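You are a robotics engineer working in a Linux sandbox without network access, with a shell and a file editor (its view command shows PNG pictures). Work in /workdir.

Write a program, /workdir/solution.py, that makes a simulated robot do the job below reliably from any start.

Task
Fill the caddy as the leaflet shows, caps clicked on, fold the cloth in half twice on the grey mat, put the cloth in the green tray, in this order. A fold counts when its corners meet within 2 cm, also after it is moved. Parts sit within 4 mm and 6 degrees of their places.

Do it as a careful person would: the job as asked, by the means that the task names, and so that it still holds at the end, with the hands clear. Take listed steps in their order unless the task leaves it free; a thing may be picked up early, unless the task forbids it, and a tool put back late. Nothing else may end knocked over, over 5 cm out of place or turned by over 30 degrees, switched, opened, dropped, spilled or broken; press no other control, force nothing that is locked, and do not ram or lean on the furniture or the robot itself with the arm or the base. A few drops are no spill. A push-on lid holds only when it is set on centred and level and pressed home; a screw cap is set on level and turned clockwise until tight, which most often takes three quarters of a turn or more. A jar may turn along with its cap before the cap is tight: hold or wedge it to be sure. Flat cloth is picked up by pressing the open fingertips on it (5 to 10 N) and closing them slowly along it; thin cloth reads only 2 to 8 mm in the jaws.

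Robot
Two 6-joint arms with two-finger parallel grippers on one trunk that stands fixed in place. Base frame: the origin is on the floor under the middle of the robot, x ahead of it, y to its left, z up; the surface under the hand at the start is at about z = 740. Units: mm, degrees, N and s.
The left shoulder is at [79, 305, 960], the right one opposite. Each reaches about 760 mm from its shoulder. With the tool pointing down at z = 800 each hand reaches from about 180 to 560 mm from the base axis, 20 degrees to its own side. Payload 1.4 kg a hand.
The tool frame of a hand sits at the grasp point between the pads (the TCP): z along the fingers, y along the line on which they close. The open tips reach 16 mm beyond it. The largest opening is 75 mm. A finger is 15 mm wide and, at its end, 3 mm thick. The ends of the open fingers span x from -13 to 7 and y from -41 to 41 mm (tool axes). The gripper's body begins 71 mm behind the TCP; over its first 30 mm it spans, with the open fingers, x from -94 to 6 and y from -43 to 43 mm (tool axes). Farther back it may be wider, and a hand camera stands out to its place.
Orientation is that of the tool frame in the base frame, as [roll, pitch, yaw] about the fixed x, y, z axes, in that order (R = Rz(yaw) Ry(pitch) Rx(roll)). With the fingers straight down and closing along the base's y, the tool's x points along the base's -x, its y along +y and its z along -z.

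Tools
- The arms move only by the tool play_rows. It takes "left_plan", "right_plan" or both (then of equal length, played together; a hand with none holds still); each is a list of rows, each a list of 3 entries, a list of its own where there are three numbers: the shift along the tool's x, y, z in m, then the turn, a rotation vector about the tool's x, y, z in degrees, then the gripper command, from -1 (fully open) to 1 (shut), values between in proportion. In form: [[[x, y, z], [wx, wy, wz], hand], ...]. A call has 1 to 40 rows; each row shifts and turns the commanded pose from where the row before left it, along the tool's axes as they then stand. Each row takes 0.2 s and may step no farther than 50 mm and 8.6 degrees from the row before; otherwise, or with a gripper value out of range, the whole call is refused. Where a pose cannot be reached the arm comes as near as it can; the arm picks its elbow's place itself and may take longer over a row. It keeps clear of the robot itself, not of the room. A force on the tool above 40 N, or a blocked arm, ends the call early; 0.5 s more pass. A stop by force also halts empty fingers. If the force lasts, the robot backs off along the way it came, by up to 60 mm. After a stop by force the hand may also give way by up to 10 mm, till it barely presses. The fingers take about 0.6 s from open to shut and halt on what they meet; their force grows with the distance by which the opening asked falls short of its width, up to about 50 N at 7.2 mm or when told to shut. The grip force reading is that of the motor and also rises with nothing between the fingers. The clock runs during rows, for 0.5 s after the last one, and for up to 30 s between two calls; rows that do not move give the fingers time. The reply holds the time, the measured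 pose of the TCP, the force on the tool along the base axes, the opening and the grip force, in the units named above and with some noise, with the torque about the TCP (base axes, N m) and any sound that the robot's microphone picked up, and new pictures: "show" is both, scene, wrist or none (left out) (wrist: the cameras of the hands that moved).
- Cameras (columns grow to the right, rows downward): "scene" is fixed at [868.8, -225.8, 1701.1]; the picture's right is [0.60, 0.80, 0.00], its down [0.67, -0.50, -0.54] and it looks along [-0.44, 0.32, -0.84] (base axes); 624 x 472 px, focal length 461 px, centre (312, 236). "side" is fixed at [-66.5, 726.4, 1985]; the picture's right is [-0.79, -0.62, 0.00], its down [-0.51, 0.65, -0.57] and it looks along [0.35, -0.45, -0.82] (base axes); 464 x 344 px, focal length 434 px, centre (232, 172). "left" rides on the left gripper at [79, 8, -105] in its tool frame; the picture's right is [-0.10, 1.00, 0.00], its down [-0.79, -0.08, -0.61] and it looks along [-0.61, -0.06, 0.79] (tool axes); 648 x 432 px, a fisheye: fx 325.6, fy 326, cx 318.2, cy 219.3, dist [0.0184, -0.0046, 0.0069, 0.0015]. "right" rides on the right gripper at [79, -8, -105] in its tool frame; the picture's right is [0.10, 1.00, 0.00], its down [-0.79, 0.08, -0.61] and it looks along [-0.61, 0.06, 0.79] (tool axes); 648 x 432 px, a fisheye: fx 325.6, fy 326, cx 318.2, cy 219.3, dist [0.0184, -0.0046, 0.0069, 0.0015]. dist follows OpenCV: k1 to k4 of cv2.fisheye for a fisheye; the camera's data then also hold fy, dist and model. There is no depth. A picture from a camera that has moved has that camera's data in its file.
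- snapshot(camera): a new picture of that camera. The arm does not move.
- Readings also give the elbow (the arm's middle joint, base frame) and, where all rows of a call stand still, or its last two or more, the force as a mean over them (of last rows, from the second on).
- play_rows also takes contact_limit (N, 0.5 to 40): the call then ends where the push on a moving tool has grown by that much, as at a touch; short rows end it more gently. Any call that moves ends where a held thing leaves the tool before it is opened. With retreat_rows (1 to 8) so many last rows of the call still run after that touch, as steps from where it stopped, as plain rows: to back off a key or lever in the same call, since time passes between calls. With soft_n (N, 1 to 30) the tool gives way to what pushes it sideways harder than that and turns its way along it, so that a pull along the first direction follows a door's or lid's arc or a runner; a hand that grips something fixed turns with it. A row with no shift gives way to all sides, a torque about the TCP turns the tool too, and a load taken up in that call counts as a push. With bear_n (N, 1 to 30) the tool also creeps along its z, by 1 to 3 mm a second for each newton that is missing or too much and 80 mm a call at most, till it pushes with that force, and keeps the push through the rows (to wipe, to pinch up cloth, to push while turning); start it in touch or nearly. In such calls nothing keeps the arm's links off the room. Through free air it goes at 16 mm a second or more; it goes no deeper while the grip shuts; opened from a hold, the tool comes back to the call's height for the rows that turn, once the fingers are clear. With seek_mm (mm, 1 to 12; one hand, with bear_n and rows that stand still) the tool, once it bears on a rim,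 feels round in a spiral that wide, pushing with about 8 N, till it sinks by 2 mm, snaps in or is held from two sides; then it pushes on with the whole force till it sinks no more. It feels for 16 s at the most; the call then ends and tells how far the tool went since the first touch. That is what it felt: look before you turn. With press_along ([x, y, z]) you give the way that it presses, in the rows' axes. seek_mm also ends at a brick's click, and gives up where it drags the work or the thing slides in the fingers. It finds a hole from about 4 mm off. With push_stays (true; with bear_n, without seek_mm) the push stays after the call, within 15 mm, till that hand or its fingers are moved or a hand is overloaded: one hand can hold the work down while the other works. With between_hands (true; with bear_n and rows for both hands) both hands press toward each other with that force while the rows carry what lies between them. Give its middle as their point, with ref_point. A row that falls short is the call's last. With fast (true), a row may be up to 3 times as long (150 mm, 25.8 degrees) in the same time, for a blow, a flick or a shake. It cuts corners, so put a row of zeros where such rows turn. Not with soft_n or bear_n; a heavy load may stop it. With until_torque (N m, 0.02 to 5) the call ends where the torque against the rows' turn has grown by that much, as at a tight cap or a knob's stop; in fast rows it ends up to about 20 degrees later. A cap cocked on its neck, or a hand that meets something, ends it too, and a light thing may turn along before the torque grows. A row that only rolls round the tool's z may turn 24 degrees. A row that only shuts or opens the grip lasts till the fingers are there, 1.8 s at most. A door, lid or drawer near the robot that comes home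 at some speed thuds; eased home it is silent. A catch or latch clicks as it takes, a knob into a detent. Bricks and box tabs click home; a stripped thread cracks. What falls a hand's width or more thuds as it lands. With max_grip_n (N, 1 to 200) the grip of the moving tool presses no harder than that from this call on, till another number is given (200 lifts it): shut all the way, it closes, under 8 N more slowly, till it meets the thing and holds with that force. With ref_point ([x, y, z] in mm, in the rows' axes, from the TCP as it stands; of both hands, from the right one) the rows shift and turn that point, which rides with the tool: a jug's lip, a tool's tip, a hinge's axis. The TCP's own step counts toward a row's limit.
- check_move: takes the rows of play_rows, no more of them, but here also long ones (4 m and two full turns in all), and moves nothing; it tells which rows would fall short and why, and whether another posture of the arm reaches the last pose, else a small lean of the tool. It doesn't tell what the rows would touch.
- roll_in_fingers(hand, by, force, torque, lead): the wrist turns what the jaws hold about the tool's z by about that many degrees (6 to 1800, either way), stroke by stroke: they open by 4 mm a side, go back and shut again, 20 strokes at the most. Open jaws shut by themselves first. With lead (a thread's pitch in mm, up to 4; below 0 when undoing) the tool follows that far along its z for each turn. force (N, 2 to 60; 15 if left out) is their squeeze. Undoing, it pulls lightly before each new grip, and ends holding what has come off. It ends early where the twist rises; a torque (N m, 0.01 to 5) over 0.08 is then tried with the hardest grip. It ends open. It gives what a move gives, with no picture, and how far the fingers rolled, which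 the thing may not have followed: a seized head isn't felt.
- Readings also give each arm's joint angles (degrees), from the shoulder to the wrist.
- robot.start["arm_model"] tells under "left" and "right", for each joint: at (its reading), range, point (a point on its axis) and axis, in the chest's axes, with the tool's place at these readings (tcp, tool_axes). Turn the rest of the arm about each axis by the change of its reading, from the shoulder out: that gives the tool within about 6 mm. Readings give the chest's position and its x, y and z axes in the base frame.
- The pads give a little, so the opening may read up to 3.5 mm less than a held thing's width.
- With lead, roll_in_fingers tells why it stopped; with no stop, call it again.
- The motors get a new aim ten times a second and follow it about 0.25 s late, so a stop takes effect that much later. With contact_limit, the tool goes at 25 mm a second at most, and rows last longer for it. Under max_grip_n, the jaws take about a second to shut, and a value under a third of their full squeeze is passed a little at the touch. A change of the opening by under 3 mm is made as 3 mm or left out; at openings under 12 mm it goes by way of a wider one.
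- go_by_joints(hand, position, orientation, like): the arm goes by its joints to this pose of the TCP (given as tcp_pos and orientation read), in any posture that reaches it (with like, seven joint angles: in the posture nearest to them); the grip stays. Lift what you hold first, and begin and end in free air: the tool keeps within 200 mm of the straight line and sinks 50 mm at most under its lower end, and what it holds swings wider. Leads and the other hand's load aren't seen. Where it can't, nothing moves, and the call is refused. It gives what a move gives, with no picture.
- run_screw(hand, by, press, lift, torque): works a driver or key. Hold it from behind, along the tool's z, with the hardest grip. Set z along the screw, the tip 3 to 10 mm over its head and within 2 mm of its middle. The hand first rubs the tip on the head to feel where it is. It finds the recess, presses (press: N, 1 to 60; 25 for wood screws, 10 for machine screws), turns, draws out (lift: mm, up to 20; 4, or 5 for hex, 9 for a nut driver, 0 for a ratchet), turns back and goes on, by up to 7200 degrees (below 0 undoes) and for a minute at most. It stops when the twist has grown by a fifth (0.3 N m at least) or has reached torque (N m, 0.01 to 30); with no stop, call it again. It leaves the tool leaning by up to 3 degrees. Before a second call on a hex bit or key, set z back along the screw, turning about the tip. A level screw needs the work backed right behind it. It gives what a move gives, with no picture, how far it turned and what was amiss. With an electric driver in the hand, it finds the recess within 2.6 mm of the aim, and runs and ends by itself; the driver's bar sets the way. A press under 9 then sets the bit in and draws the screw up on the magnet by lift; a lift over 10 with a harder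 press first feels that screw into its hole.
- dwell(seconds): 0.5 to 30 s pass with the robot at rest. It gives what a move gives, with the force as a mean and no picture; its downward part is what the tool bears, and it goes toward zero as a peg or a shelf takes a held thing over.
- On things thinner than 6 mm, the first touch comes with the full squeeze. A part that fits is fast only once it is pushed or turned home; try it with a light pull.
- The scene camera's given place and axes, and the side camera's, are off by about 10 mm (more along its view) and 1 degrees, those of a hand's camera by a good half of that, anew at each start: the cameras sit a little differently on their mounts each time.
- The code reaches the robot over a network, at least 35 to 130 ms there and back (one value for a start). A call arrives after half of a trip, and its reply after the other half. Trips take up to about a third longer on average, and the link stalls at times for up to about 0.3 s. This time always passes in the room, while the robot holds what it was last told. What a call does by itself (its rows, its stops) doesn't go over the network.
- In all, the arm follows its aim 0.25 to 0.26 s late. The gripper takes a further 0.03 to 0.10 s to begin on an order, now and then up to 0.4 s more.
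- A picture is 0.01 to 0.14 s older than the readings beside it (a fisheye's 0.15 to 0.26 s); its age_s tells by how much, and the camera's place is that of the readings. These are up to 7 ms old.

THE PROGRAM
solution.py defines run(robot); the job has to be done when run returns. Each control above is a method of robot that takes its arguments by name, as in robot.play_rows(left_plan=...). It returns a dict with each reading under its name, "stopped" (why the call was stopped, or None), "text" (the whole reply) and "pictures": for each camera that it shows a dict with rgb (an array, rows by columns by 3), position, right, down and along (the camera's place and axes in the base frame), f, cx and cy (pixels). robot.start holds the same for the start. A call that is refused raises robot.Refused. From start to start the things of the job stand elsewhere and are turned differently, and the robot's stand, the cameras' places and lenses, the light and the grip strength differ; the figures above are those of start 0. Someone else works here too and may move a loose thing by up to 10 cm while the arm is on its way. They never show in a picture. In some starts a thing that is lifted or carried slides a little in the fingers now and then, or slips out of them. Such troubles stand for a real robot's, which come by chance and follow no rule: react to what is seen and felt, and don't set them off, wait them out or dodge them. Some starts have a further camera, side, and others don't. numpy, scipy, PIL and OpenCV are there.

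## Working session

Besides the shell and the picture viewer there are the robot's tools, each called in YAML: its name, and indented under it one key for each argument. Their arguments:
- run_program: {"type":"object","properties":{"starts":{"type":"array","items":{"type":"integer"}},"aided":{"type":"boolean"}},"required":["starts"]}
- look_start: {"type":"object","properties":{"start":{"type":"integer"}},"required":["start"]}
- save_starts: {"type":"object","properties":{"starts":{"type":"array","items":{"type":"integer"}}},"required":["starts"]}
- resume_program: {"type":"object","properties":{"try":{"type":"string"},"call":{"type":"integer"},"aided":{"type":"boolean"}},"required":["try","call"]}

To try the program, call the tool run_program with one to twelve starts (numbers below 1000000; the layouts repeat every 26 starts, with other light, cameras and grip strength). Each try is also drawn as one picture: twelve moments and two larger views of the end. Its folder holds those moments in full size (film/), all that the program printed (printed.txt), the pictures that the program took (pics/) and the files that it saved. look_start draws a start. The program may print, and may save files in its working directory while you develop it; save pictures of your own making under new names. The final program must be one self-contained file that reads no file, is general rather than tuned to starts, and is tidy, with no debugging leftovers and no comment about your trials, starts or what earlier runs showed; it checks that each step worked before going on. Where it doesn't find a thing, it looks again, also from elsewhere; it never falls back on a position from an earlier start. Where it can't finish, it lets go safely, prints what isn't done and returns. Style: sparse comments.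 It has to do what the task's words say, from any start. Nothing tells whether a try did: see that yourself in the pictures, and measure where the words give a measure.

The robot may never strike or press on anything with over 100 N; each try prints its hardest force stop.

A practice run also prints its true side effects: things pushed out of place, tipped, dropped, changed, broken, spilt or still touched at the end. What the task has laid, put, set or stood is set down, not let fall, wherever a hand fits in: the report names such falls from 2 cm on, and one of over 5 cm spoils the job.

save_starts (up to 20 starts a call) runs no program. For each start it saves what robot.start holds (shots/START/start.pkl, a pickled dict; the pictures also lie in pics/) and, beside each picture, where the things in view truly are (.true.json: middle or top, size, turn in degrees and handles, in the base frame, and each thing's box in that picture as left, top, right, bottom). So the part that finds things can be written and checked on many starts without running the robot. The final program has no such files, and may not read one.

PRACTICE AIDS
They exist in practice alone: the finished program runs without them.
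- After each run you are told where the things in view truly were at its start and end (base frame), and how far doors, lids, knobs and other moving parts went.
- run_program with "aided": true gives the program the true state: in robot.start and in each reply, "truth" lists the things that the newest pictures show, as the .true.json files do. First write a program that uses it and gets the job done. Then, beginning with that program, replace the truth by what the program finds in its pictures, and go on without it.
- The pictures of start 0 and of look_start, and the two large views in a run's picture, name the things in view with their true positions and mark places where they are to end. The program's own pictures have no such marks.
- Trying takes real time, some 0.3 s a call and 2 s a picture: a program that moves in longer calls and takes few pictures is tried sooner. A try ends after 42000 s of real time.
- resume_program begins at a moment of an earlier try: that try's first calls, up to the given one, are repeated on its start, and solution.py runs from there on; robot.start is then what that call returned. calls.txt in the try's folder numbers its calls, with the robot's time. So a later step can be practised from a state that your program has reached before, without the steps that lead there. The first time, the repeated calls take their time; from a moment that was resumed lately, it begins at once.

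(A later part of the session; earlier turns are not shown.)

View /workdir/tmp/a.png

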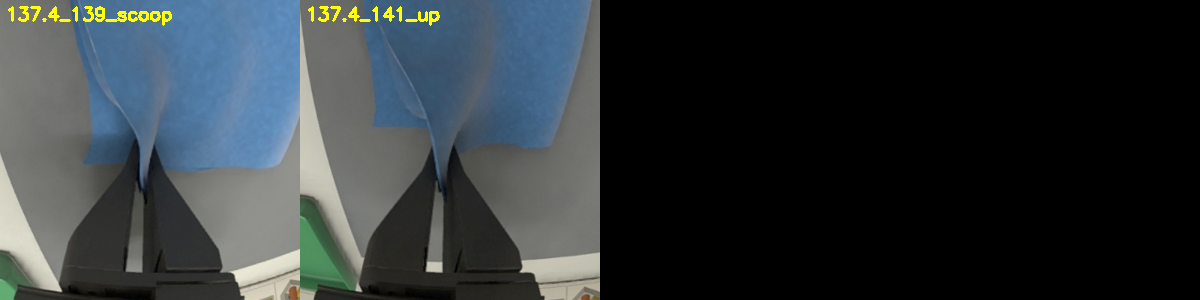

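```bash
cd /workdir && for s in 0 4; do grep -a " c3 \|pinch" runs/127_start$s/out.txt | grep -av "^far\|^end left\|^combed\|^laid" | tr -s ' ' | cut -c1-125 | tail -14; echo; done; grep -n "def turn_over" -A22 dev/old8_cloth.txt | cut -c1-170
```

```text
trailed 63 c3 -193, 116, 1| 126, 4,249| 106, 38,237| 273 307 top 250 1.9 1.9 
TURN_OVER 78 c3 152, 125, 1| -299, 10, 0| -298, -3, -9| 303 291 top 13 42.8 43.3 
 pinch left tilt 1 z 0.6 1.0 -> 1.0 inner slid 2.5 opening 1.9
end right 100 c3 152, 125, 1| -276, -15, 0| -298, -3, -9| 280 291 top 13 1.9 34.2 err -3.7,-1.7
 pinch right tilt 2 z 0.6 1.4 -> 1.3 inner slid 2.2 opening 1.7
FOLD_ONCE 125 c3 -14, 147, 1| -7, 0, 15| 5, 5, 1| 292 296 top 16 43.3 42.8 
 pinch left tilt 9 z -0.3 2.3 -> 1.5 inner slid 1.3 opening 2.1
raised 136 c3 -15, 146, 3| -48, -40, 46| 5, 5, 0| 262 295 top 49 2.1 42.8 
 pinch left tilt 9 z -0.1 2.6 -> 1.7 inner slid 1.7 opening 2.3
raised 153 c3 -63, 96, 42| -6, 6, 16| 6, 6, 0| 261 256 top 58 2.3 42.8 
FOLD_AGAIN 162 c3 -6,-147, 17| 2, -6, 0| 5, 6, 1| -8, 5, 14| SPREAD 20 xy 15 top 32 40.3 42.8 
end right 168 c3 -6,-147, 17| 2, -6, 0| 5, 6, 1| -8, 5, 14| SPREAD 20 xy 15 top 32 75.0 29.8 err -1.9,-6.4
 pinch right tilt 18 z 1.1 5.7 -> 5.5 inner slid 5.1 opening 2.1
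lifted 176 c3 -29,-128, 51| -6, 1, 12| 5, 6, 1| -29, 23, 47| SPREAD 60 xy 38 top 51 75.0 1.5 

 pinch right tilt 1 z 0.4 1.0 -> 0.8 inner slid 1.6 opening 0.0
end right 120 c3 127, 129, 13| -274, -27,-12| -277, -7,-12| 267 287 top 13 2.5 38.0 err -18.4,-9.6
 pinch right tilt 1 z 0.3 0.9 -> 0.7 inner slid -0.1 opening 2.1
FOLD_ONCE 145 c3 -7, 162, 1| -4, -7, 15| -5, -5, -1| 291 293 top 16 41.4 41.4 
 pinch left tilt 11 z -1.3 1.2 -> 0.8 inner slid 2.1 opening 2.1
raised 156 c3 -8, 161, 1| -43, -45, 49| -4, -4, 0| 259 292 top 50 2.1 41.4 
 pinch left tilt 11 z -0.9 1.7 -> 0.8 inner slid -2.2 opening 1.7
raised 173 c3 -9, 161, 1| -48, -44, 56| 0, -1, 2| 260 292 top 57 1.7 41.4 
 pinch left tilt 11 z -1.1 1.5 -> 0.7 inner slid -1.4 opening 3.0
raised 188 c3 -62, 111, 38| -1, 1, 13| 0, -1, 2| 254 251 top 52 2.9 41.4 
FOLD_AGAIN 198 c3 -25,-117, 7| -1, -0, 6| 1, 0, 2| -24, 15, 2| SPREAD 30 xy 30 top 37 46.5 41.4 
end right 204 c3 -25,-117, 7| -1, -0, 6| 1, 0, 2| -24, 15, 2| SPREAD 30 xy 30 top 37 75.0 30.6 err 2.7,-4.2
 pinch right tilt 17 z 0.2 5.1 -> 2.8 inner slid -2.1 opening 1.7
lifted 211 c3 -35,-109, 41| -28, 20, 44| -2, -1, 1| -34, 22, 35| SPREAD 56 xy 40 top 60 75.0 1.7 

136:    def turn_over(self):
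137-        """Lays the cloth on its other face. The corners that were held then curl up, so a finger can later get under all layers."""
138-        self.fixtures[0] = box(-2000, 2000, -2000, 2000, 0, TABLE + 22)
139-        self.take_corners(self.near_corners(), self.right)
140-        near = self.mat * flat(max(-160, 285 - self.mat.p[0]), np.clip(-.3 * self.mat.p[1], -20, 10), 0)
141-        length = min(295, 625 - near.p[0])
142-        self.spread(near, (-130, 235, 0), (-30, 305, 0), (20, 305, 0), (-10, 272, 0), (-115, 235, 0))
143-        self.tell('trailed'); self.shot('trailed')  # dev
144-        far = near * flat(length, 0, 0)
145-        self.spread(far, (.6 * (length - 115), 165, 0), (.3 * (length - 115), 80, 30))
146-        self.lay(far, 0)
147-        self.flipped = True  # dev
148-
149-    def fold_once(self):
150-        """Both hands take the near corners, draw the cloth to the near part of the mat and lay them on the far ones."""
151-        goal, self.peeler = self.site()
152-        log('   site', (self.mat.inv() * goal).p[:2], self.peeler.side)  # dev
153-        self.take_corners(self.near_corners(), self.left)
154-        goal = goal * flat(-5, 0, 0, -5)
155-        corners = {arm: (goal * Pose([20, HAND[arm.side] * SIDE / 2, 0])).p for arm in self.arms}
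156-        self.spread(goal, (50, 235, 0))
157-        miss = (goal.inv() * self.far_corners(corners, 70)).p
158-        self.spread(goal * flat(-np.clip(miss[0], 10, 70), -np.clip(miss[1], -30, 30), 0), (50, 235, 0), (105, 165, 0))
```

```bash
cd /workdir; for d in runs/128_start*; do echo "${d:14} $(grep -a ' site\|^  at' $d/out.txt | tr -d '.' | tr -s ' ' | tr -d '\n' | sed 's/\[ /[/g; s/ at//g')  $(grep -a '^far right' $d/out.txt | sed 's/.*err//' | tr -d '\n')"; done; python3 - <<'E'
import json,glob,numpy as np
o=[]
for s in range(26):
    T={}
    for f in glob.glob(f'shots/{s}/pics/*.true.json'):
        d=json.load(open(f)); d=d if isinstance(d,list) else d.get('things',d)
        for t in d: T[t['name']]=t
    m=np.array(T['grey mat']['top']); t=T['tray']
    o.append('%d:m%d,%d t%d,%d/%d'%(s,m[0],m[1],*(np.array(t['top'])-m)[:2],(t.get('yaw',0)+45)%90-45))
print(' '.join(o))
E
```

```text
0  site [0 7] left [35 144] [34 -164] [-0 160] [-13 -149] [-3 157] [-10 -150]   3.9,2.8 0.9,-0.2 -0.3,0.4
12  site [0 7] left [42 170] [28 -141] [9 166] [28 -143] [6 167] [33 -138]  far right     86 c3   40, 169,  1| -129, -30,238| -129,   4,246| 274 308 top 247 1.6 1.2 UNSEEN 0.1,-2.5 4.7,2.8
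14  site [0 22] left [43 163] [38 -149] [4 175] [-14 -132] [3 174] [-15 -132]   2.8,-1.2 2.6,-0.3 1.5,0.0
18  site [-20 7] left [22 149] [13 -164] [-14 158] [-39 -152] [-18 155] [-38 -152]   3.3,-2.2 0.8,-2.5 -1.4,-1.1
2  site [0 7] left [-21 191] [38 -116] [-55 169] [31 -130] [-56 169] [31 -129]   -0.2,-2.6 1.5,-2.8 2.6,0.3
3  site [0 -8] left [43 130] [29 -182] [11 144] [-20 -165] [9 142] [-17 -165]   3.0,-2.1 1.4,-2.4 1.6,-1.3
4  site [0 7] left [40 154] [40 -157] [0 164] [-6 -146] [0 162] [-6 -146]   2.6,-0.4 2.3,-0.1 1.4,-0.1
5  site [0 7] right [46 141] [35 -171] [6 156] [-23 -151] [0 154] [-19 -153]   1.9,-0.2 1.2,-1.4 1.2,-0.7
0:m484,45 t105,-321/-2 1:m584,-255 t70,-333/6 2:m484,-5 t118,-316/-13 3:m484,-5 t196,-322/0 4:m484,45 t178,-319/2 5:m434,-105 t191,-295/5 6:m434,-5 t71,-331/-5 7:m484,-55 t49,-307/7 8:m484,45 t98,-334/1 9:m484,-5 t175,-328/-9 10:m484,-5 t192,-314/14 11:m484,-5 t179,-317/-7 12:m534,95 t161,-318/-17 13:m484,45 t104,-300/-1 14:m484,-55 t231,-343/-2 15:m484,-55 t157,-331/1 16:m434,-105 t209,-296/13 17:m484,-55 t65,-327/4 18:m584,-5 t175,-334/-6 19:m484,-5 t163,-317/8 20:m434,-55 t158,-325/-12 21:m484,-55 t224,-317/4 22:m534,-105 t75,-338/-1 23:m484,-105 t111,-311/-8 24:m434,-105 t210,-319/-15 25:m484,-55 t128,-310/4
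```

```bash
cd /workdir && cp src/m_cloth.py dev/old11_cloth.txt && python3 - <<'E'
from ed import *
f='src/m_cloth.py'
sub(f,"(20, 0, -20), (-8, 7, 22)):","(20, 0, -20), (-47,)):")
block(f,"        goal = goal * flat(-5, 6, 0, 5)","        self.spread(self.far_corners(corners, 70), (135","""        corners = {arm: (goal * Pose([20, HAND[arm.side] * SIDE / 2, 0])).p for arm in self.arms}
        hands = goal * flat(15, -25, 0)
        for k in range(4):
            self.spread(hands, (0, K('high', 262), 0))
            self.far_corners(corners, 70)
            x, y, _ = goal.inv().carry(corners[self.right][None])[0] + [0, SIDE / 2, 0]
            if abs(y) < 3 and x < 25:
                break
            hands = hands * flat(-np.clip(x / (3.5 - k), 8, 40), -np.clip(1.2 * y, -30, 30), 0)
        self.spread(hands, (25, 225, 0), (65, 165, 0))
""")
E
sed -n '/def fold_once/,/self.unroll/p' src/m_cloth.py | tail -9 | cut -c1-120
./var.sh none "[dict(steps=['fold_once','fold_again'])]" dbg cdbg cgo
```

```text
            x, y, _ = goal.inv().carry(corners[self.right][None])[0] + [0, SIDE / 2, 0]
            if abs(y) < 3 and x < 25:
                break
            hands = hands * flat(-np.clip(x / (3.5 - k), 8, 40), -np.clip(1.2 * y, -30, 30), 0)
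        self.spread(hands, (25, 225, 0), (65, 165, 0))
        self.spread(self.far_corners(corners, 70), (135, 130, 10), (65, 62, 32))
        edge = self.far_corners(corners, 40)
        self.spread(edge, (20, 22, 45))
        self.unroll(self.stretched(edge, K('short', 4), 0, 45), max(map(norm, self.insets.values())), 1)
```

run_program:
  starts: [3,4,14,18]
  aided: true

```text
start 3: the program ran to its end; ended at 181 s after 83 calls; force stops 0; side effects: none; picture: runs/138_start3/film.png
truly, at the start (base frame, mm): marker caddy middle [557.0, 248.0, 763.0], turned -171.0 degrees; black marker middle [373.0, 397.0, 755.0], turned -90.0 degrees; blue marker middle [373.0, 485.0, 755.0], turned -90.0 degrees; red marker middle [373.0, 355.0, 755.0], turned -90.0 degrees; green marker middle [373.0, 441.0, 755.0], turned -90.0 degrees; board eraser middle [669.0, 444.0, 755.0], turned 115.0 degrees; board spray bottle middle [512.0, 400.0, 798.0], turned -144.0 degrees; black marker cap middle [531.0, 483.0, 750.0], turned 92.0 degrees; blue marker cap middle [363.0, 272.0, 750.0], turned -70.0 degrees; red marker cap middle [464.0, 522.0, 750.0], turned -166.0 degrees; green marker cap middle [273.0, 469.0, 750.0], turned 80.0 degrees; cloth middle [473.0, -29.0, 744.0], its own corners [[293.0, 92.0, 743.0], [351.0, -208.0, 743.0], [652.0, -145.0, 743.0], [598.0, 139.0, 743.0]], 99% lying open; grey mat top [484.0, -5.0, 742.0], turned -90.0 degrees; tray top [680.0, -327.0, 744.0], turned -90.0 degrees
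truly, at the end (base frame, mm): marker caddy middle [557.0, 248.0, 763.0], turned -171.0 degrees; black marker middle [373.0, 397.0, 755.0], turned -90.0 degrees; blue marker middle [373.0, 485.0, 755.0], turned -90.0 degrees; red marker middle [373.0, 355.0, 755.0], turned -90.0 degrees; green marker middle [373.0, 441.0, 755.0], turned -90.0 degrees; board eraser middle [669.0, 444.0, 755.0], turned 115.0 degrees; board spray bottle middle [512.0, 400.0, 798.0], turned -144.0 degrees; black marker cap middle [531.0, 483.0, 750.0], turned 92.0 degrees; blue marker cap middle [363.0, 272.0, 750.0], turned -70.0 degrees; red marker cap middle [464.0, 522.0, 750.0], turned -166.0 degrees; green marker cap middle [273.0, 469.0, 750.0], turned 80.0 degrees; cloth middle [427.0, -120.0, 748.0], its own corners [[483.0, -209.0, 745.0], [476.0, -203.0, 745.0], [478.0, -205.0, 743.0], [469.0, -196.0, 760.0]], 28% lying open; grey mat top [484.0, -5.0, 742.0], turned -90.0 degrees; tray top [680.0, -327.0, 744.0], turned -90.0 degrees
calls 83 real 365

start 4: the program ran to its end; ended at 253 s after 115 calls; force stops 0; side effects: none; picture: runs/138_start4/film.png
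truly, at the start (base frame, mm): marker caddy middle [601.0, 348.0, 763.0], turned 131.0 degrees; black marker middle [373.0, 447.0, 755.0], turned -90.0 degrees; blue marker middle [373.0, 535.0, 755.0], turned -90.0 degrees; red marker middle [373.0, 405.0, 755.0], turned -90.0 degrees; green marker middle [373.0, 491.0, 755.0], turned -90.0 degrees; board eraser middle [580.0, 525.0, 755.0], turned 60.0 degrees; board spray bottle middle [388.0, 284.0, 798.0], turned -156.0 degrees; black marker cap middle [320.0, 331.0, 750.0], turned -85.0 degrees; blue marker cap middle [431.0, 357.0, 750.0], turned -128.0 degrees; red marker cap middle [476.0, 251.0, 751.0], turned 85.0 degrees; green marker cap middle [487.0, 554.0, 750.0], turned 136.0 degrees; cloth middle [511.0, 55.0, 744.0], its own corners [[341.0, 189.0, 743.0], [376.0, -115.0, 743.0], [681.0, -74.0, 743.0], [648.0, 213.0, 743.0]], 99% lying open; grey mat top [484.0, 45.0, 742.0], turned -90.0 degrees; tray top [662.0, -274.0, 744.0], turned -88.0 degrees
truly, at the end (base frame, mm): marker caddy middle [660.0, 351.0, 763.0], turned 131.0 degrees; black marker middle [373.0, 447.0, 755.0], turned -90.0 degrees; blue marker middle [373.0, 535.0, 755.0], turned -90.0 degrees; red marker middle [373.0, 405.0, 755.0], turned -90.0 degrees; green marker middle [373.0, 491.0, 755.0], turned -90.0 degrees; board eraser middle [580.0, 525.0, 755.0], turned 60.0 degrees; board spray bottle middle [632.0, 410.0, 804.0], turned -104.0 degrees; black marker cap middle [320.0, 331.0, 750.0], turned -85.0 degrees; blue marker cap middle [431.0, 357.0, 750.0], turned -128.0 degrees; red marker cap middle [476.0, 251.0, 751.0], turned 85.0 degrees; green marker cap middle [487.0, 554.0, 750.0], turned 136.0 degrees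; cloth middle [476.0, -132.0, 747.0], its own corners [[558.0, -196.0, 750.0], [542.0, -195.0, 745.0], [549.0, -195.0, 741.0], [536.0, -182.0, 757.0]], 27% lying open; grey mat top [484.0, 45.0, 742.0], turned -90.0 degrees; tray top [663.0, -274.0, 744.0], turned -89.0 degrees
calls 115 real 435

start 14: the program ran to its end; ended at 231 s after 112 calls; force stops 0; side effects: none; picture: runs/138_start14/film.png
truly, at the start (base frame, mm): marker caddy middle [522.0, 297.0, 763.0], turned -86.0 degrees; black marker middle [373.0, 347.0, 755.0], turned -90.0 degrees; blue marker middle [373.0, 435.0, 755.0], turned -90.0 degrees; red marker middle [373.0, 305.0, 755.0], turned -90.0 degrees; green marker middle [373.0, 391.0, 755.0], turned -90.0 degrees; board eraser middle [652.0, 215.0, 755.0], turned -85.0 degrees; board spray bottle middle [535.0, 440.0, 798.0], turned 80.0 degrees; black marker cap middle [367.0, 246.0, 750.0], turned -37.0 degrees; blue marker cap middle [290.0, 194.0, 750.0], turned 41.0 degrees; red marker cap middle [377.0, 160.0, 750.0], turned 153.0 degrees; green marker cap middle [428.0, 218.0, 750.0], turned -153.0 degrees; cloth middle [520.0, -78.0, 744.0], its own corners [[362.0, 70.0, 743.0], [370.0, -235.0, 743.0], [678.0, -221.0, 743.0], [671.0, 67.0, 743.0]], 99% lying open; grey mat top [484.0, -55.0, 742.0], turned -90.0 degrees; tray top [715.0, -398.0, 744.0], turned -92.0 degrees
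truly, at the end (base frame, mm): marker caddy middle [522.0, 297.0, 763.0], turned -86.0 degrees; black marker middle [373.0, 347.0, 755.0], turned -90.0 degrees; blue marker middle [373.0, 435.0, 755.0], turned -90.0 degrees; red marker middle [373.0, 305.0, 755.0], turned -90.0 degrees; green marker middle [373.0, 391.0, 755.0], turned -90.0 degrees; board eraser middle [652.0, 215.0, 755.0], turned -85.0 degrees; board spray bottle middle [535.0, 440.0, 798.0], turned 80.0 degrees; black marker cap middle [367.0, 246.0, 750.0], turned -37.0 degrees; blue marker cap middle [290.0, 194.0, 750.0], turned 41.0 degrees; red marker cap middle [377.0, 160.0, 750.0], turned 153.0 degrees; green marker cap middle [428.0, 218.0, 750.0], turned -153.0 degrees; cloth middle [426.0, -174.0, 748.0], its own corners [[494.0, -255.0, 745.0], [498.0, -238.0, 744.0], [489.0, -246.0, 743.0], [477.0, -248.0, 759.0]], 26% lying open; grey mat top [484.0, -55.0, 742.0], turned -90.0 degrees; tray top [715.0, -398.0, 744.0], turned -92.0 degrees
calls 112 real 440

start 18: the program ran to its end; ended at 311 s after 152 calls; force stops 0; side effects: wb cloth is still touched; picture: runs/138_start18/film.png
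truly, at the start (base frame, mm): marker caddy middle [691.0, 256.0, 763.0], turned 2.0 degrees; black marker middle [473.0, 397.0, 755.0], turned -90.0 degrees; blue marker middle [473.0, 485.0, 755.0], turned -90.0 degrees; red marker middle [473.0, 355.0, 755.0], turned -90.0 degrees; green marker middle [473.0, 441.0, 755.0], turned -90.0 degrees; board eraser middle [718.0, 420.0, 755.0], turned 51.0 degrees; board spray bottle middle [516.0, 222.0, 798.0], turned 91.0 degrees; black marker cap middle [392.0, 222.0, 750.0], turned -145.0 degrees; blue marker cap middle [440.0, 222.0, 750.0], turned -79.0 degrees; red marker cap middle [358.0, 466.0, 750.0], turned -42.0 degrees; green marker cap middle [533.0, 302.0, 750.0], turned -52.0 degrees; cloth middle [584.0, -5.0, 744.0], its own corners [[413.0, 127.0, 743.0], [450.0, -176.0, 743.0], [755.0, -132.0, 743.0], [720.0, 153.0, 743.0]], 99% lying open; grey mat top [584.0, -5.0, 742.0], turned -90.0 degrees; tray top [759.0, -339.0, 744.0], turned -96.0 degrees
truly, at the end (base frame, mm): marker caddy middle [691.0, 256.0, 763.0], turned 2.0 degrees; black marker middle [473.0, 397.0, 755.0], turned -90.0 degrees; blue marker middle [473.0, 485.0, 755.0], turned -90.0 degrees; red marker middle [473.0, 355.0, 755.0], turned -90.0 degrees; green marker middle [473.0, 441.0, 755.0], turned -90.0 degrees; board eraser middle [718.0, 420.0, 755.0], turned 51.0 degrees; board spray bottle middle [754.0, 237.0, 804.0], turned 51.0 degrees; black marker cap middle [392.0, 222.0, 750.0], turned -145.0 degrees; blue marker cap middle [440.0, 222.0, 750.0], turned -79.0 degrees; red marker cap middle [358.0, 466.0, 750.0], turned -42.0 degrees; green marker cap middle [533.0, 302.0, 750.0], turned -52.0 degrees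; cloth middle [507.0, -118.0, 765.0], its own corners [[518.0, -98.0, 766.0], [577.0, -188.0, 753.0], [515.0, -140.0, 743.0], [541.0, -207.0, 764.0]], 23% lying open; grey mat top [584.0, -5.0, 742.0], turned -90.0 degrees; tray top [759.0, -339.0, 744.0], turned -96.0 degrees; green tray middle [759.0, -339.0, 755.0], turned -96.0 degrees; blue charging module middle [659.0, -490.0, 762.0], turned -87.0 degrees
calls 152 real 463
```

```bash
cd /workdir && cat > at.sh <<'E'
for d in runs/$1_start*; do echo "${d:14} $(grep -a ' site\|^  at\|^checkpoint.*fold' $d/out.txt | tr -d '.' | tr -s ' ' | tr -d '\n' | sed 's/\[ /[/g; s/ at//g; s/checkpoint//g; s/fold-[a-z]*//g') $(grep -a ^FOLD_AGAIN $d/out.txt | cut -d'|' -f1 | cut -c17-)"; done
E
bash at.sh 138; ./cy.sh 138
```

```text
14  site [0 -47] right [20 107] [49 -239] [20 107] [15 -210] [20 107] [15 -210] [58 115] [4 -192] [38 113] [2 -193] [37 112] [4 -192] 63  112   c3   -7,-193, 17
18  site [-20 -47] left [0 107] [22 -241] [0 107] [22 -241] [0 107] [22 -241] [11 154] [22 -241] [3 168] [22 -241] [-29 152] [22 -241] 126  
3  site [0 -47] left [67 69] [45 -239] [76 88] [5 -214] [73 98] [-6 -200] [65 100] [-7 -202] [64 99] [-6 -200] 62  83   c3  -15,-191, 18
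4  site [0 -47] left [20 107] [20 -201] [62 67] [52 -243] [58 66] [55 -242] 90  115   c3   52,-227, 15
3: steps[fold_once,fold_again] l4/1.7 r4/2.5 F1 -6,-8,12|-7,6,9 l17/3.1 F2 5,-4,2|-2,2,2|-9,9,17 S24 t35
4: steps[fold_once,fold_again] l2/1.5 r1/1.9 F1 -5,-10,3|-23,6,13 l12/3.4 F2 9,-1,9|-7,-0,4|-13,13,16 S27 t24
14: steps[fold_once,fold_again] l2/2.2 r2/2.4 F1 -9,-7,11|-8,4,10 r34/2.2 r22/2.8 F2 5,-9,2|9,8,1|-12,-2,16 S28 t26
18: steps[fold_once,fold_again] STUCK stopped in row 4 (left hand): the held thing l2/2.2 r2/2.6 F1 14,-52,10|62,-48,10 l12/0.0 l11/1.9 STUCK the cloth is out of reach
```

```bash
cd /workdir && python3 - <<'E'
from ed import *
f='dev/wk.py'
sub(f,"tool = pose(-6, 0, 12, -3, 8); point = np.array([-5.5, -width / 2, 16])","tool = pose(-6, -2, *trial.get('start', (0, 0, 10))); point = np.array([.75, -width / 2, 16]); log('c2', b.mat.inv().carry(corner[None]))")
sub(f,"z0 = at()[2]","z0 = at()[2] + 2")
sub(f,"b.carry({arm: [pose(*p, 40)]}, 5, 40); ","b.play({arm: [arm.order] * 4}, [jaw(40)] * 4); ")
sub(f,"            say('push')\n","            say('push')\n            b.relax(arm); b.nudge(arm, 2 * UP + 1.5 * way, point)\n")
E
./var.sh 138_start3 "[dict(trials=[dict(push=3,back=10,path=[(8,8,0,0,10),(13,20,0,0,20),(20,24,0,0,35),(30,18,0,0,40)],more=(3,0))])]" dbg cdbg wk
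```

```text
(no output)
```

resume_program:
  try: "138_start3"
  call: 83
  aided: true

```text
start 3: the program ran to its end; ended at 218 s after 28 calls; force stops 0; side effects: none; picture: runs/139_start3/film.png
truly, at the start (base frame, mm): marker caddy middle [557.0, 248.0, 763.0], turned -171.0 degrees; black marker middle [373.0, 397.0, 755.0], turned -90.0 degrees; blue marker middle [373.0, 485.0, 755.0], turned -90.0 degrees; red marker middle [373.0, 355.0, 755.0], turned -90.0 degrees; green marker middle [373.0, 441.0, 755.0], turned -90.0 degrees; board eraser middle [669.0, 444.0, 755.0], turned 115.0 degrees; board spray bottle middle [512.0, 400.0, 798.0], turned -144.0 degrees; black marker cap middle [531.0, 483.0, 750.0], turned 92.0 degrees; blue marker cap middle [363.0, 272.0, 750.0], turned -70.0 degrees; red marker cap middle [464.0, 522.0, 750.0], turned -166.0 degrees; green marker cap middle [273.0, 469.0, 750.0], turned 80.0 degrees; cloth middle [473.0, -29.0, 744.0], its own corners [[293.0, 92.0, 743.0], [351.0, -208.0, 743.0], [652.0, -145.0, 743.0], [598.0, 139.0, 743.0]], 99% lying open; grey mat top [484.0, -5.0, 742.0], turned -90.0 degrees; tray top [680.0, -327.0, 744.0], turned -90.0 degrees
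truly, at the end (base frame, mm): marker caddy middle [557.0, 248.0, 763.0], turned -171.0 degrees; black marker middle [373.0, 397.0, 755.0], turned -90.0 degrees; blue marker middle [373.0, 485.0, 755.0], turned -90.0 degrees; red marker middle [373.0, 355.0, 755.0], turned -90.0 degrees; green marker middle [373.0, 441.0, 755.0], turned -90.0 degrees; board eraser middle [669.0, 444.0, 755.0], turned 115.0 degrees; board spray bottle middle [512.0, 400.0, 798.0], turned -144.0 degrees; black marker cap middle [531.0, 483.0, 750.0], turned 92.0 degrees; blue marker cap middle [363.0, 272.0, 750.0], turned -70.0 degrees; red marker cap middle [464.0, 522.0, 750.0], turned -166.0 degrees; green marker cap middle [273.0, 469.0, 750.0], turned 80.0 degrees; cloth middle [427.0, -120.0, 748.0], its own corners [[484.0, -208.0, 746.0], [477.0, -204.0, 745.0], [477.0, -204.0, 743.0], [469.0, -195.0, 759.0]], 27% lying open; grey mat top [484.0, -5.0, 742.0], turned -90.0 degrees; tray top [680.0, -327.0, 744.0], turned -90.0 degrees; green tray middle [680.0, -327.0, 755.0], turned -90.0 degrees; blue charging module middle [559.0, -490.0, 762.0], turned -87.0 degrees
```

```bash
cd /workdir && tail -n +3 runs/139*/out.txt | cut -c1-150; ./cv.sh 4 '139*/v_*'
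```

```text
c2 [[  -6. -200.    0.]]
slack [49, 46, 51, 55, 50]
.push   3 15 -0.1 8.8 # 8 1 0|10 2 2|6 -7 2|12 10 30 50.4
.lift   7 16 10.1 18.8 # 1 1 1|1 1 3|-2 -7 4|17 14 21 50.1
.lift   12 18 21.9 38.8 # 1 1 1|1 1 3|-2 -7 4|14 14 21 50.1
.lift   19 17 25.8 54.1 # 1 1 1|1 1 3|-2 -7 4|14 14 21 50.1
.lift   29 16 20.2 52.4 # 1 1 1|1 1 3|-2 -7 4|14 14 21 50.1
.closed 33 16 20.4 20.4 # 1 1 1|1 1 3|-2 -7 4|14 14 21 0.0
.up     43 17 69.6 69.6 # 1 1 1|1 1 3|-2 -7 4|14 14 21 0.0
.free   -21 22 57.7 64.5 # 1 1 1|1 1 3|-2 -7 4|8 11 17 40.0
```

View /workdir/tmp/a.png

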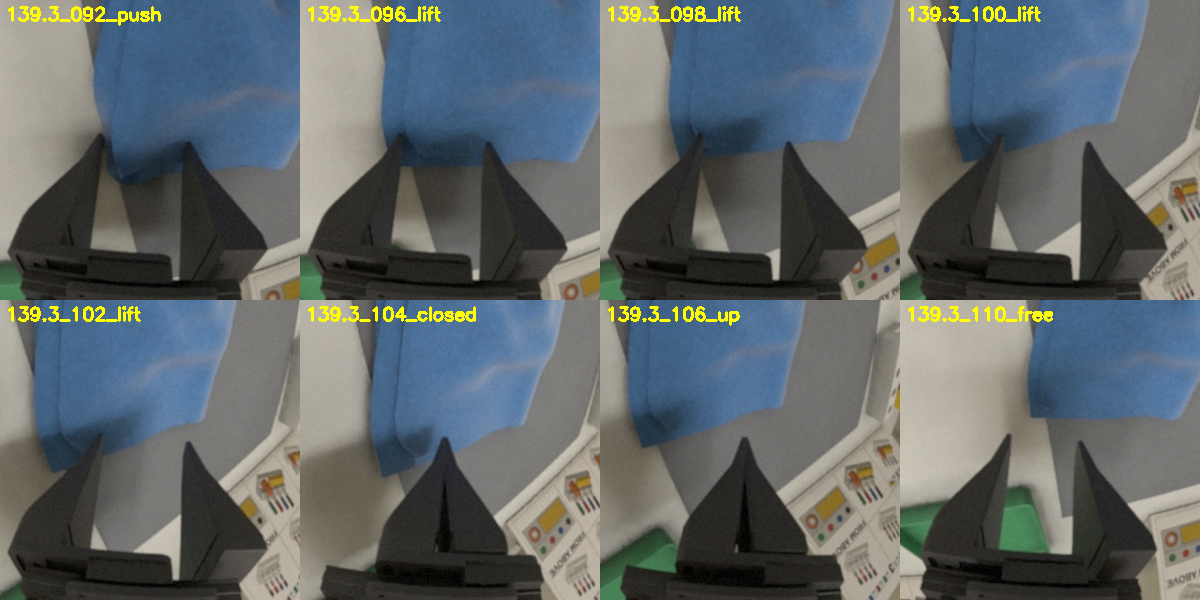

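```bash
cd /workdir && python3 - <<'E'
from ed import *
f='dev/wk.py'
sub(f,"            b.look(arm) if","            ahead, way = (rot(2, trial.get('tw', 0)) @ v for v in (b.stack[1][0], -across))\n            b.look(arm) if")
sub(f,"            b.relax(arm); b.nudge(arm, 2 * UP + 1.5 * way, point)\n","")
E
./var.sh 138_start3 "[dict(trials=[dict(tw=40,push=2,back=-6,path=[(6,3,0,0,10),(11,10,0,0,10),(18,20,0,0,10),(25,25,-20,0,35),(33,20,-20,0,40)],more=(3,0))])]" dbg cdbg wk
```

```text
(no output)
```

resume_program:
  try: "138_start3"
  call: 83
  aided: true

```text
start 3: the program ran to its end; ended at 218 s after 27 calls; force stops 0; side effects: none; picture: runs/140_start3/film.png
truly, at the start (base frame, mm): marker caddy middle [557.0, 248.0, 763.0], turned -171.0 degrees; black marker middle [373.0, 397.0, 755.0], turned -90.0 degrees; blue marker middle [373.0, 485.0, 755.0], turned -90.0 degrees; red marker middle [373.0, 355.0, 755.0], turned -90.0 degrees; green marker middle [373.0, 441.0, 755.0], turned -90.0 degrees; board eraser middle [669.0, 444.0, 755.0], turned 115.0 degrees; board spray bottle middle [512.0, 400.0, 798.0], turned -144.0 degrees; black marker cap middle [531.0, 483.0, 750.0], turned 92.0 degrees; blue marker cap middle [363.0, 272.0, 750.0], turned -70.0 degrees; red marker cap middle [464.0, 522.0, 750.0], turned -166.0 degrees; green marker cap middle [273.0, 469.0, 750.0], turned 80.0 degrees; cloth middle [473.0, -29.0, 744.0], its own corners [[293.0, 92.0, 743.0], [351.0, -208.0, 743.0], [652.0, -145.0, 743.0], [598.0, 139.0, 743.0]], 99% lying open; grey mat top [484.0, -5.0, 742.0], turned -90.0 degrees; tray top [680.0, -327.0, 744.0], turned -90.0 degrees
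truly, at the end (base frame, mm): marker caddy middle [557.0, 248.0, 763.0], turned -171.0 degrees; black marker middle [373.0, 397.0, 755.0], turned -90.0 degrees; blue marker middle [373.0, 485.0, 755.0], turned -90.0 degrees; red marker middle [373.0, 355.0, 755.0], turned -90.0 degrees; green marker middle [373.0, 441.0, 755.0], turned -90.0 degrees; board eraser middle [669.0, 444.0, 755.0], turned 115.0 degrees; board spray bottle middle [512.0, 400.0, 798.0], turned -144.0 degrees; black marker cap middle [531.0, 483.0, 750.0], turned 92.0 degrees; blue marker cap middle [363.0, 272.0, 750.0], turned -70.0 degrees; red marker cap middle [464.0, 522.0, 750.0], turned -166.0 degrees; green marker cap middle [273.0, 469.0, 750.0], turned 80.0 degrees; cloth middle [425.0, -117.0, 748.0], its own corners [[459.0, -185.0, 751.0], [472.0, -198.0, 742.0], [475.0, -196.0, 743.0], [459.0, -169.0, 775.0]], 27% lying open; grey mat top [484.0, -5.0, 742.0], turned -90.0 degrees; tray top [680.0, -327.0, 744.0], turned -90.0 degrees; green tray middle [680.0, -327.0, 755.0], turned -90.0 degrees; blue charging module middle [559.0, -490.0, 762.0], turned -87.0 degrees
```

```bash
cd /workdir && tail -n +3 runs/140*/out.txt | cut -c1-150; ./cv.sh 4 '140*/v_*lift*' '140*/v_*push*' '140*/v_*clos*' '140*/v_*up*'
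```

```text
c2 [[  -6. -200.    0.]]
slack [35, 35, 35, 34, 38, 40]
.push   1 -3 -0.4 9.4 # 4 -0 -1|7 2 0|1 -3 -2|20 4 29 50.1
.lift   5 2 2.5 11.1 # 8 4 -1|10 4 2|7 3 -1|24 3 33 50.1
.lift   12 4 8.0 16.7 # 15 8 3|16 7 6|13 7 3|32 2 40 50.1
.lift   18 2 19.3 28.2 # 21 5 14|21 5 17|19 5 14|47 3 46 50.1
.lift   26 1 25.6 54.0 # 30 5 20|31 4 24|30 3 21|64 2 48 50.1
.lift   34 1 21.6 53.5 # 39 4 17|40 3 21|37 2 17|69 -0 50 50.1
.closed 36 1 21.3 23.6 # 12 -3 1|32 15 12|38 1 23|44 10 22 3.6
.up     47 2 70.3 72.6 # 12 -3 1|14 4 7|47 2 72|55 10 70 3.6
.free   -19 8 56.2 63.2 # 9 -1 1|9 2 0|26 8 9|41 1 33 39.5
```

View /workdir/tmp/a.png

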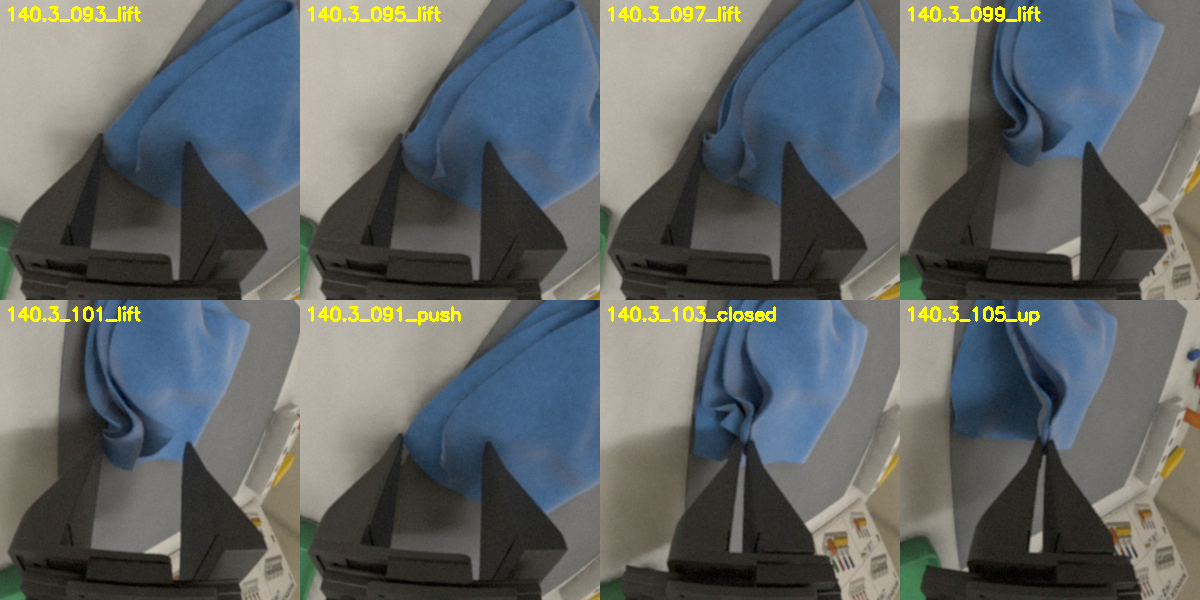

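```bash
cd /workdir
cp dev/old11_cloth.txt src/m_cloth.py && python3 - <<'E'
from ed import *
f='src/m_cloth.py'
sub(f,"way = rot(2, twist) @ -unit(sum(edges))","way = rot(2, twist + K('t%d' % layers, 0)) @ -unit(sum(edges))")
sub(f,"self.astride(arm, corner, way, facing, depth, layers)","self.astride(arm, corner - K('side%d' % layers, 0) * edges[0], way, facing, depth, layers, K('out%d' % layers, 6))")
sub(f,"level(tool.R[:, 0], 0)), depth + 6)","level(tool.R[:, 0], 0)), depth + K('out%d' % layers, 6))")
sub(f,"rot(2, -yaw) @ across) for","rot(2, -yaw * (1 - K('t2', 0) / 45)) @ across) for")
sub(f,"self.unroll({arm: (hinge, unit(across + ahead))}, norm(inset), 2)","self.unroll({arm: (hinge, rot(2, 45 - K('t2', 0)) @ across)}, inset @ way, 2)")
E
cat >> dev/cdbg.py <<'E'
def _trial(b):
    arm = b.right; corner, edges = b.stack; depth = K('depth', 42); way = -unit(sum(edges)); b.shot('x'); C = b.corners(); corner = level(C[2])
    say = lambda tag: (cv2.imwrite('v_%03d_%s.jpg' % (b.robot.n, tag), b.look(arm).rgb[..., ::-1]), b.say(tag, arm, corner, way))
    out = 5 - min((C - corner) @ way); arm.facing = -1
    tool = b.astride(arm, corner, way, -1, depth, 4, out)
    b.hover(arm, tool, depth + out); say('before'); b.scoop(arm, tool, way, 4)
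    b.carry({arm: [arm.tool().shifted(22 * UP + 5 * way), b.holding(arm, level(arm.grasp + 15 * way, MAT + 50), way)]}, 12); say('up')
    if b.corners()[:, 2].min() < MAT + 25: raise Stuck('missed')
    spot = level(arm.grasp + 280 * way)
    b.carry({arm: [b.holding(arm, spot - back * way + up * UP, way) for back, up in [(245, 125), (190, 230), (170, 200), (130, 160), (80, 105), (35, 45), (15, 22)]]}, 12)
    b.unroll({arm: (spot, way)}, depth, 4, 3); corner = spot; say('free')
Folder.trial = _trial
E
./var.sh none "[dict(steps=['fold_once','fold_again','trial'],**v) for v in [dict(t2=45,side2=18,deep=(44,48,50)),dict(out2=-7,deep=(46,48,50))]]" dbg cdbg cgo; sed -i 's/re.sub(r"\[. :{}\]",.., *l\[8:\])/XX/' cy.sh; python3 - <<'E'
s=open('/workdir/cy.sh').read()
s=s.replace("XX","""re.sub(r"[' :{}]|steps.*?\\],?",'',l[8:])""")
s=s.replace("        if w in('STUCK'","        if w in('.up','.free'): out+=' '+w+' '+l.split('#')[1]\n        if w in('STUCK'")
open('/workdir/cy.sh','w').write(s)
E
grep -n VARIANT cy.sh
```

```text
9:        if w=='VARIANT' and '{}' not in l: out+=' '+re.sub(r"[' :{}]|steps.*?\],?",'',l[8:])
```

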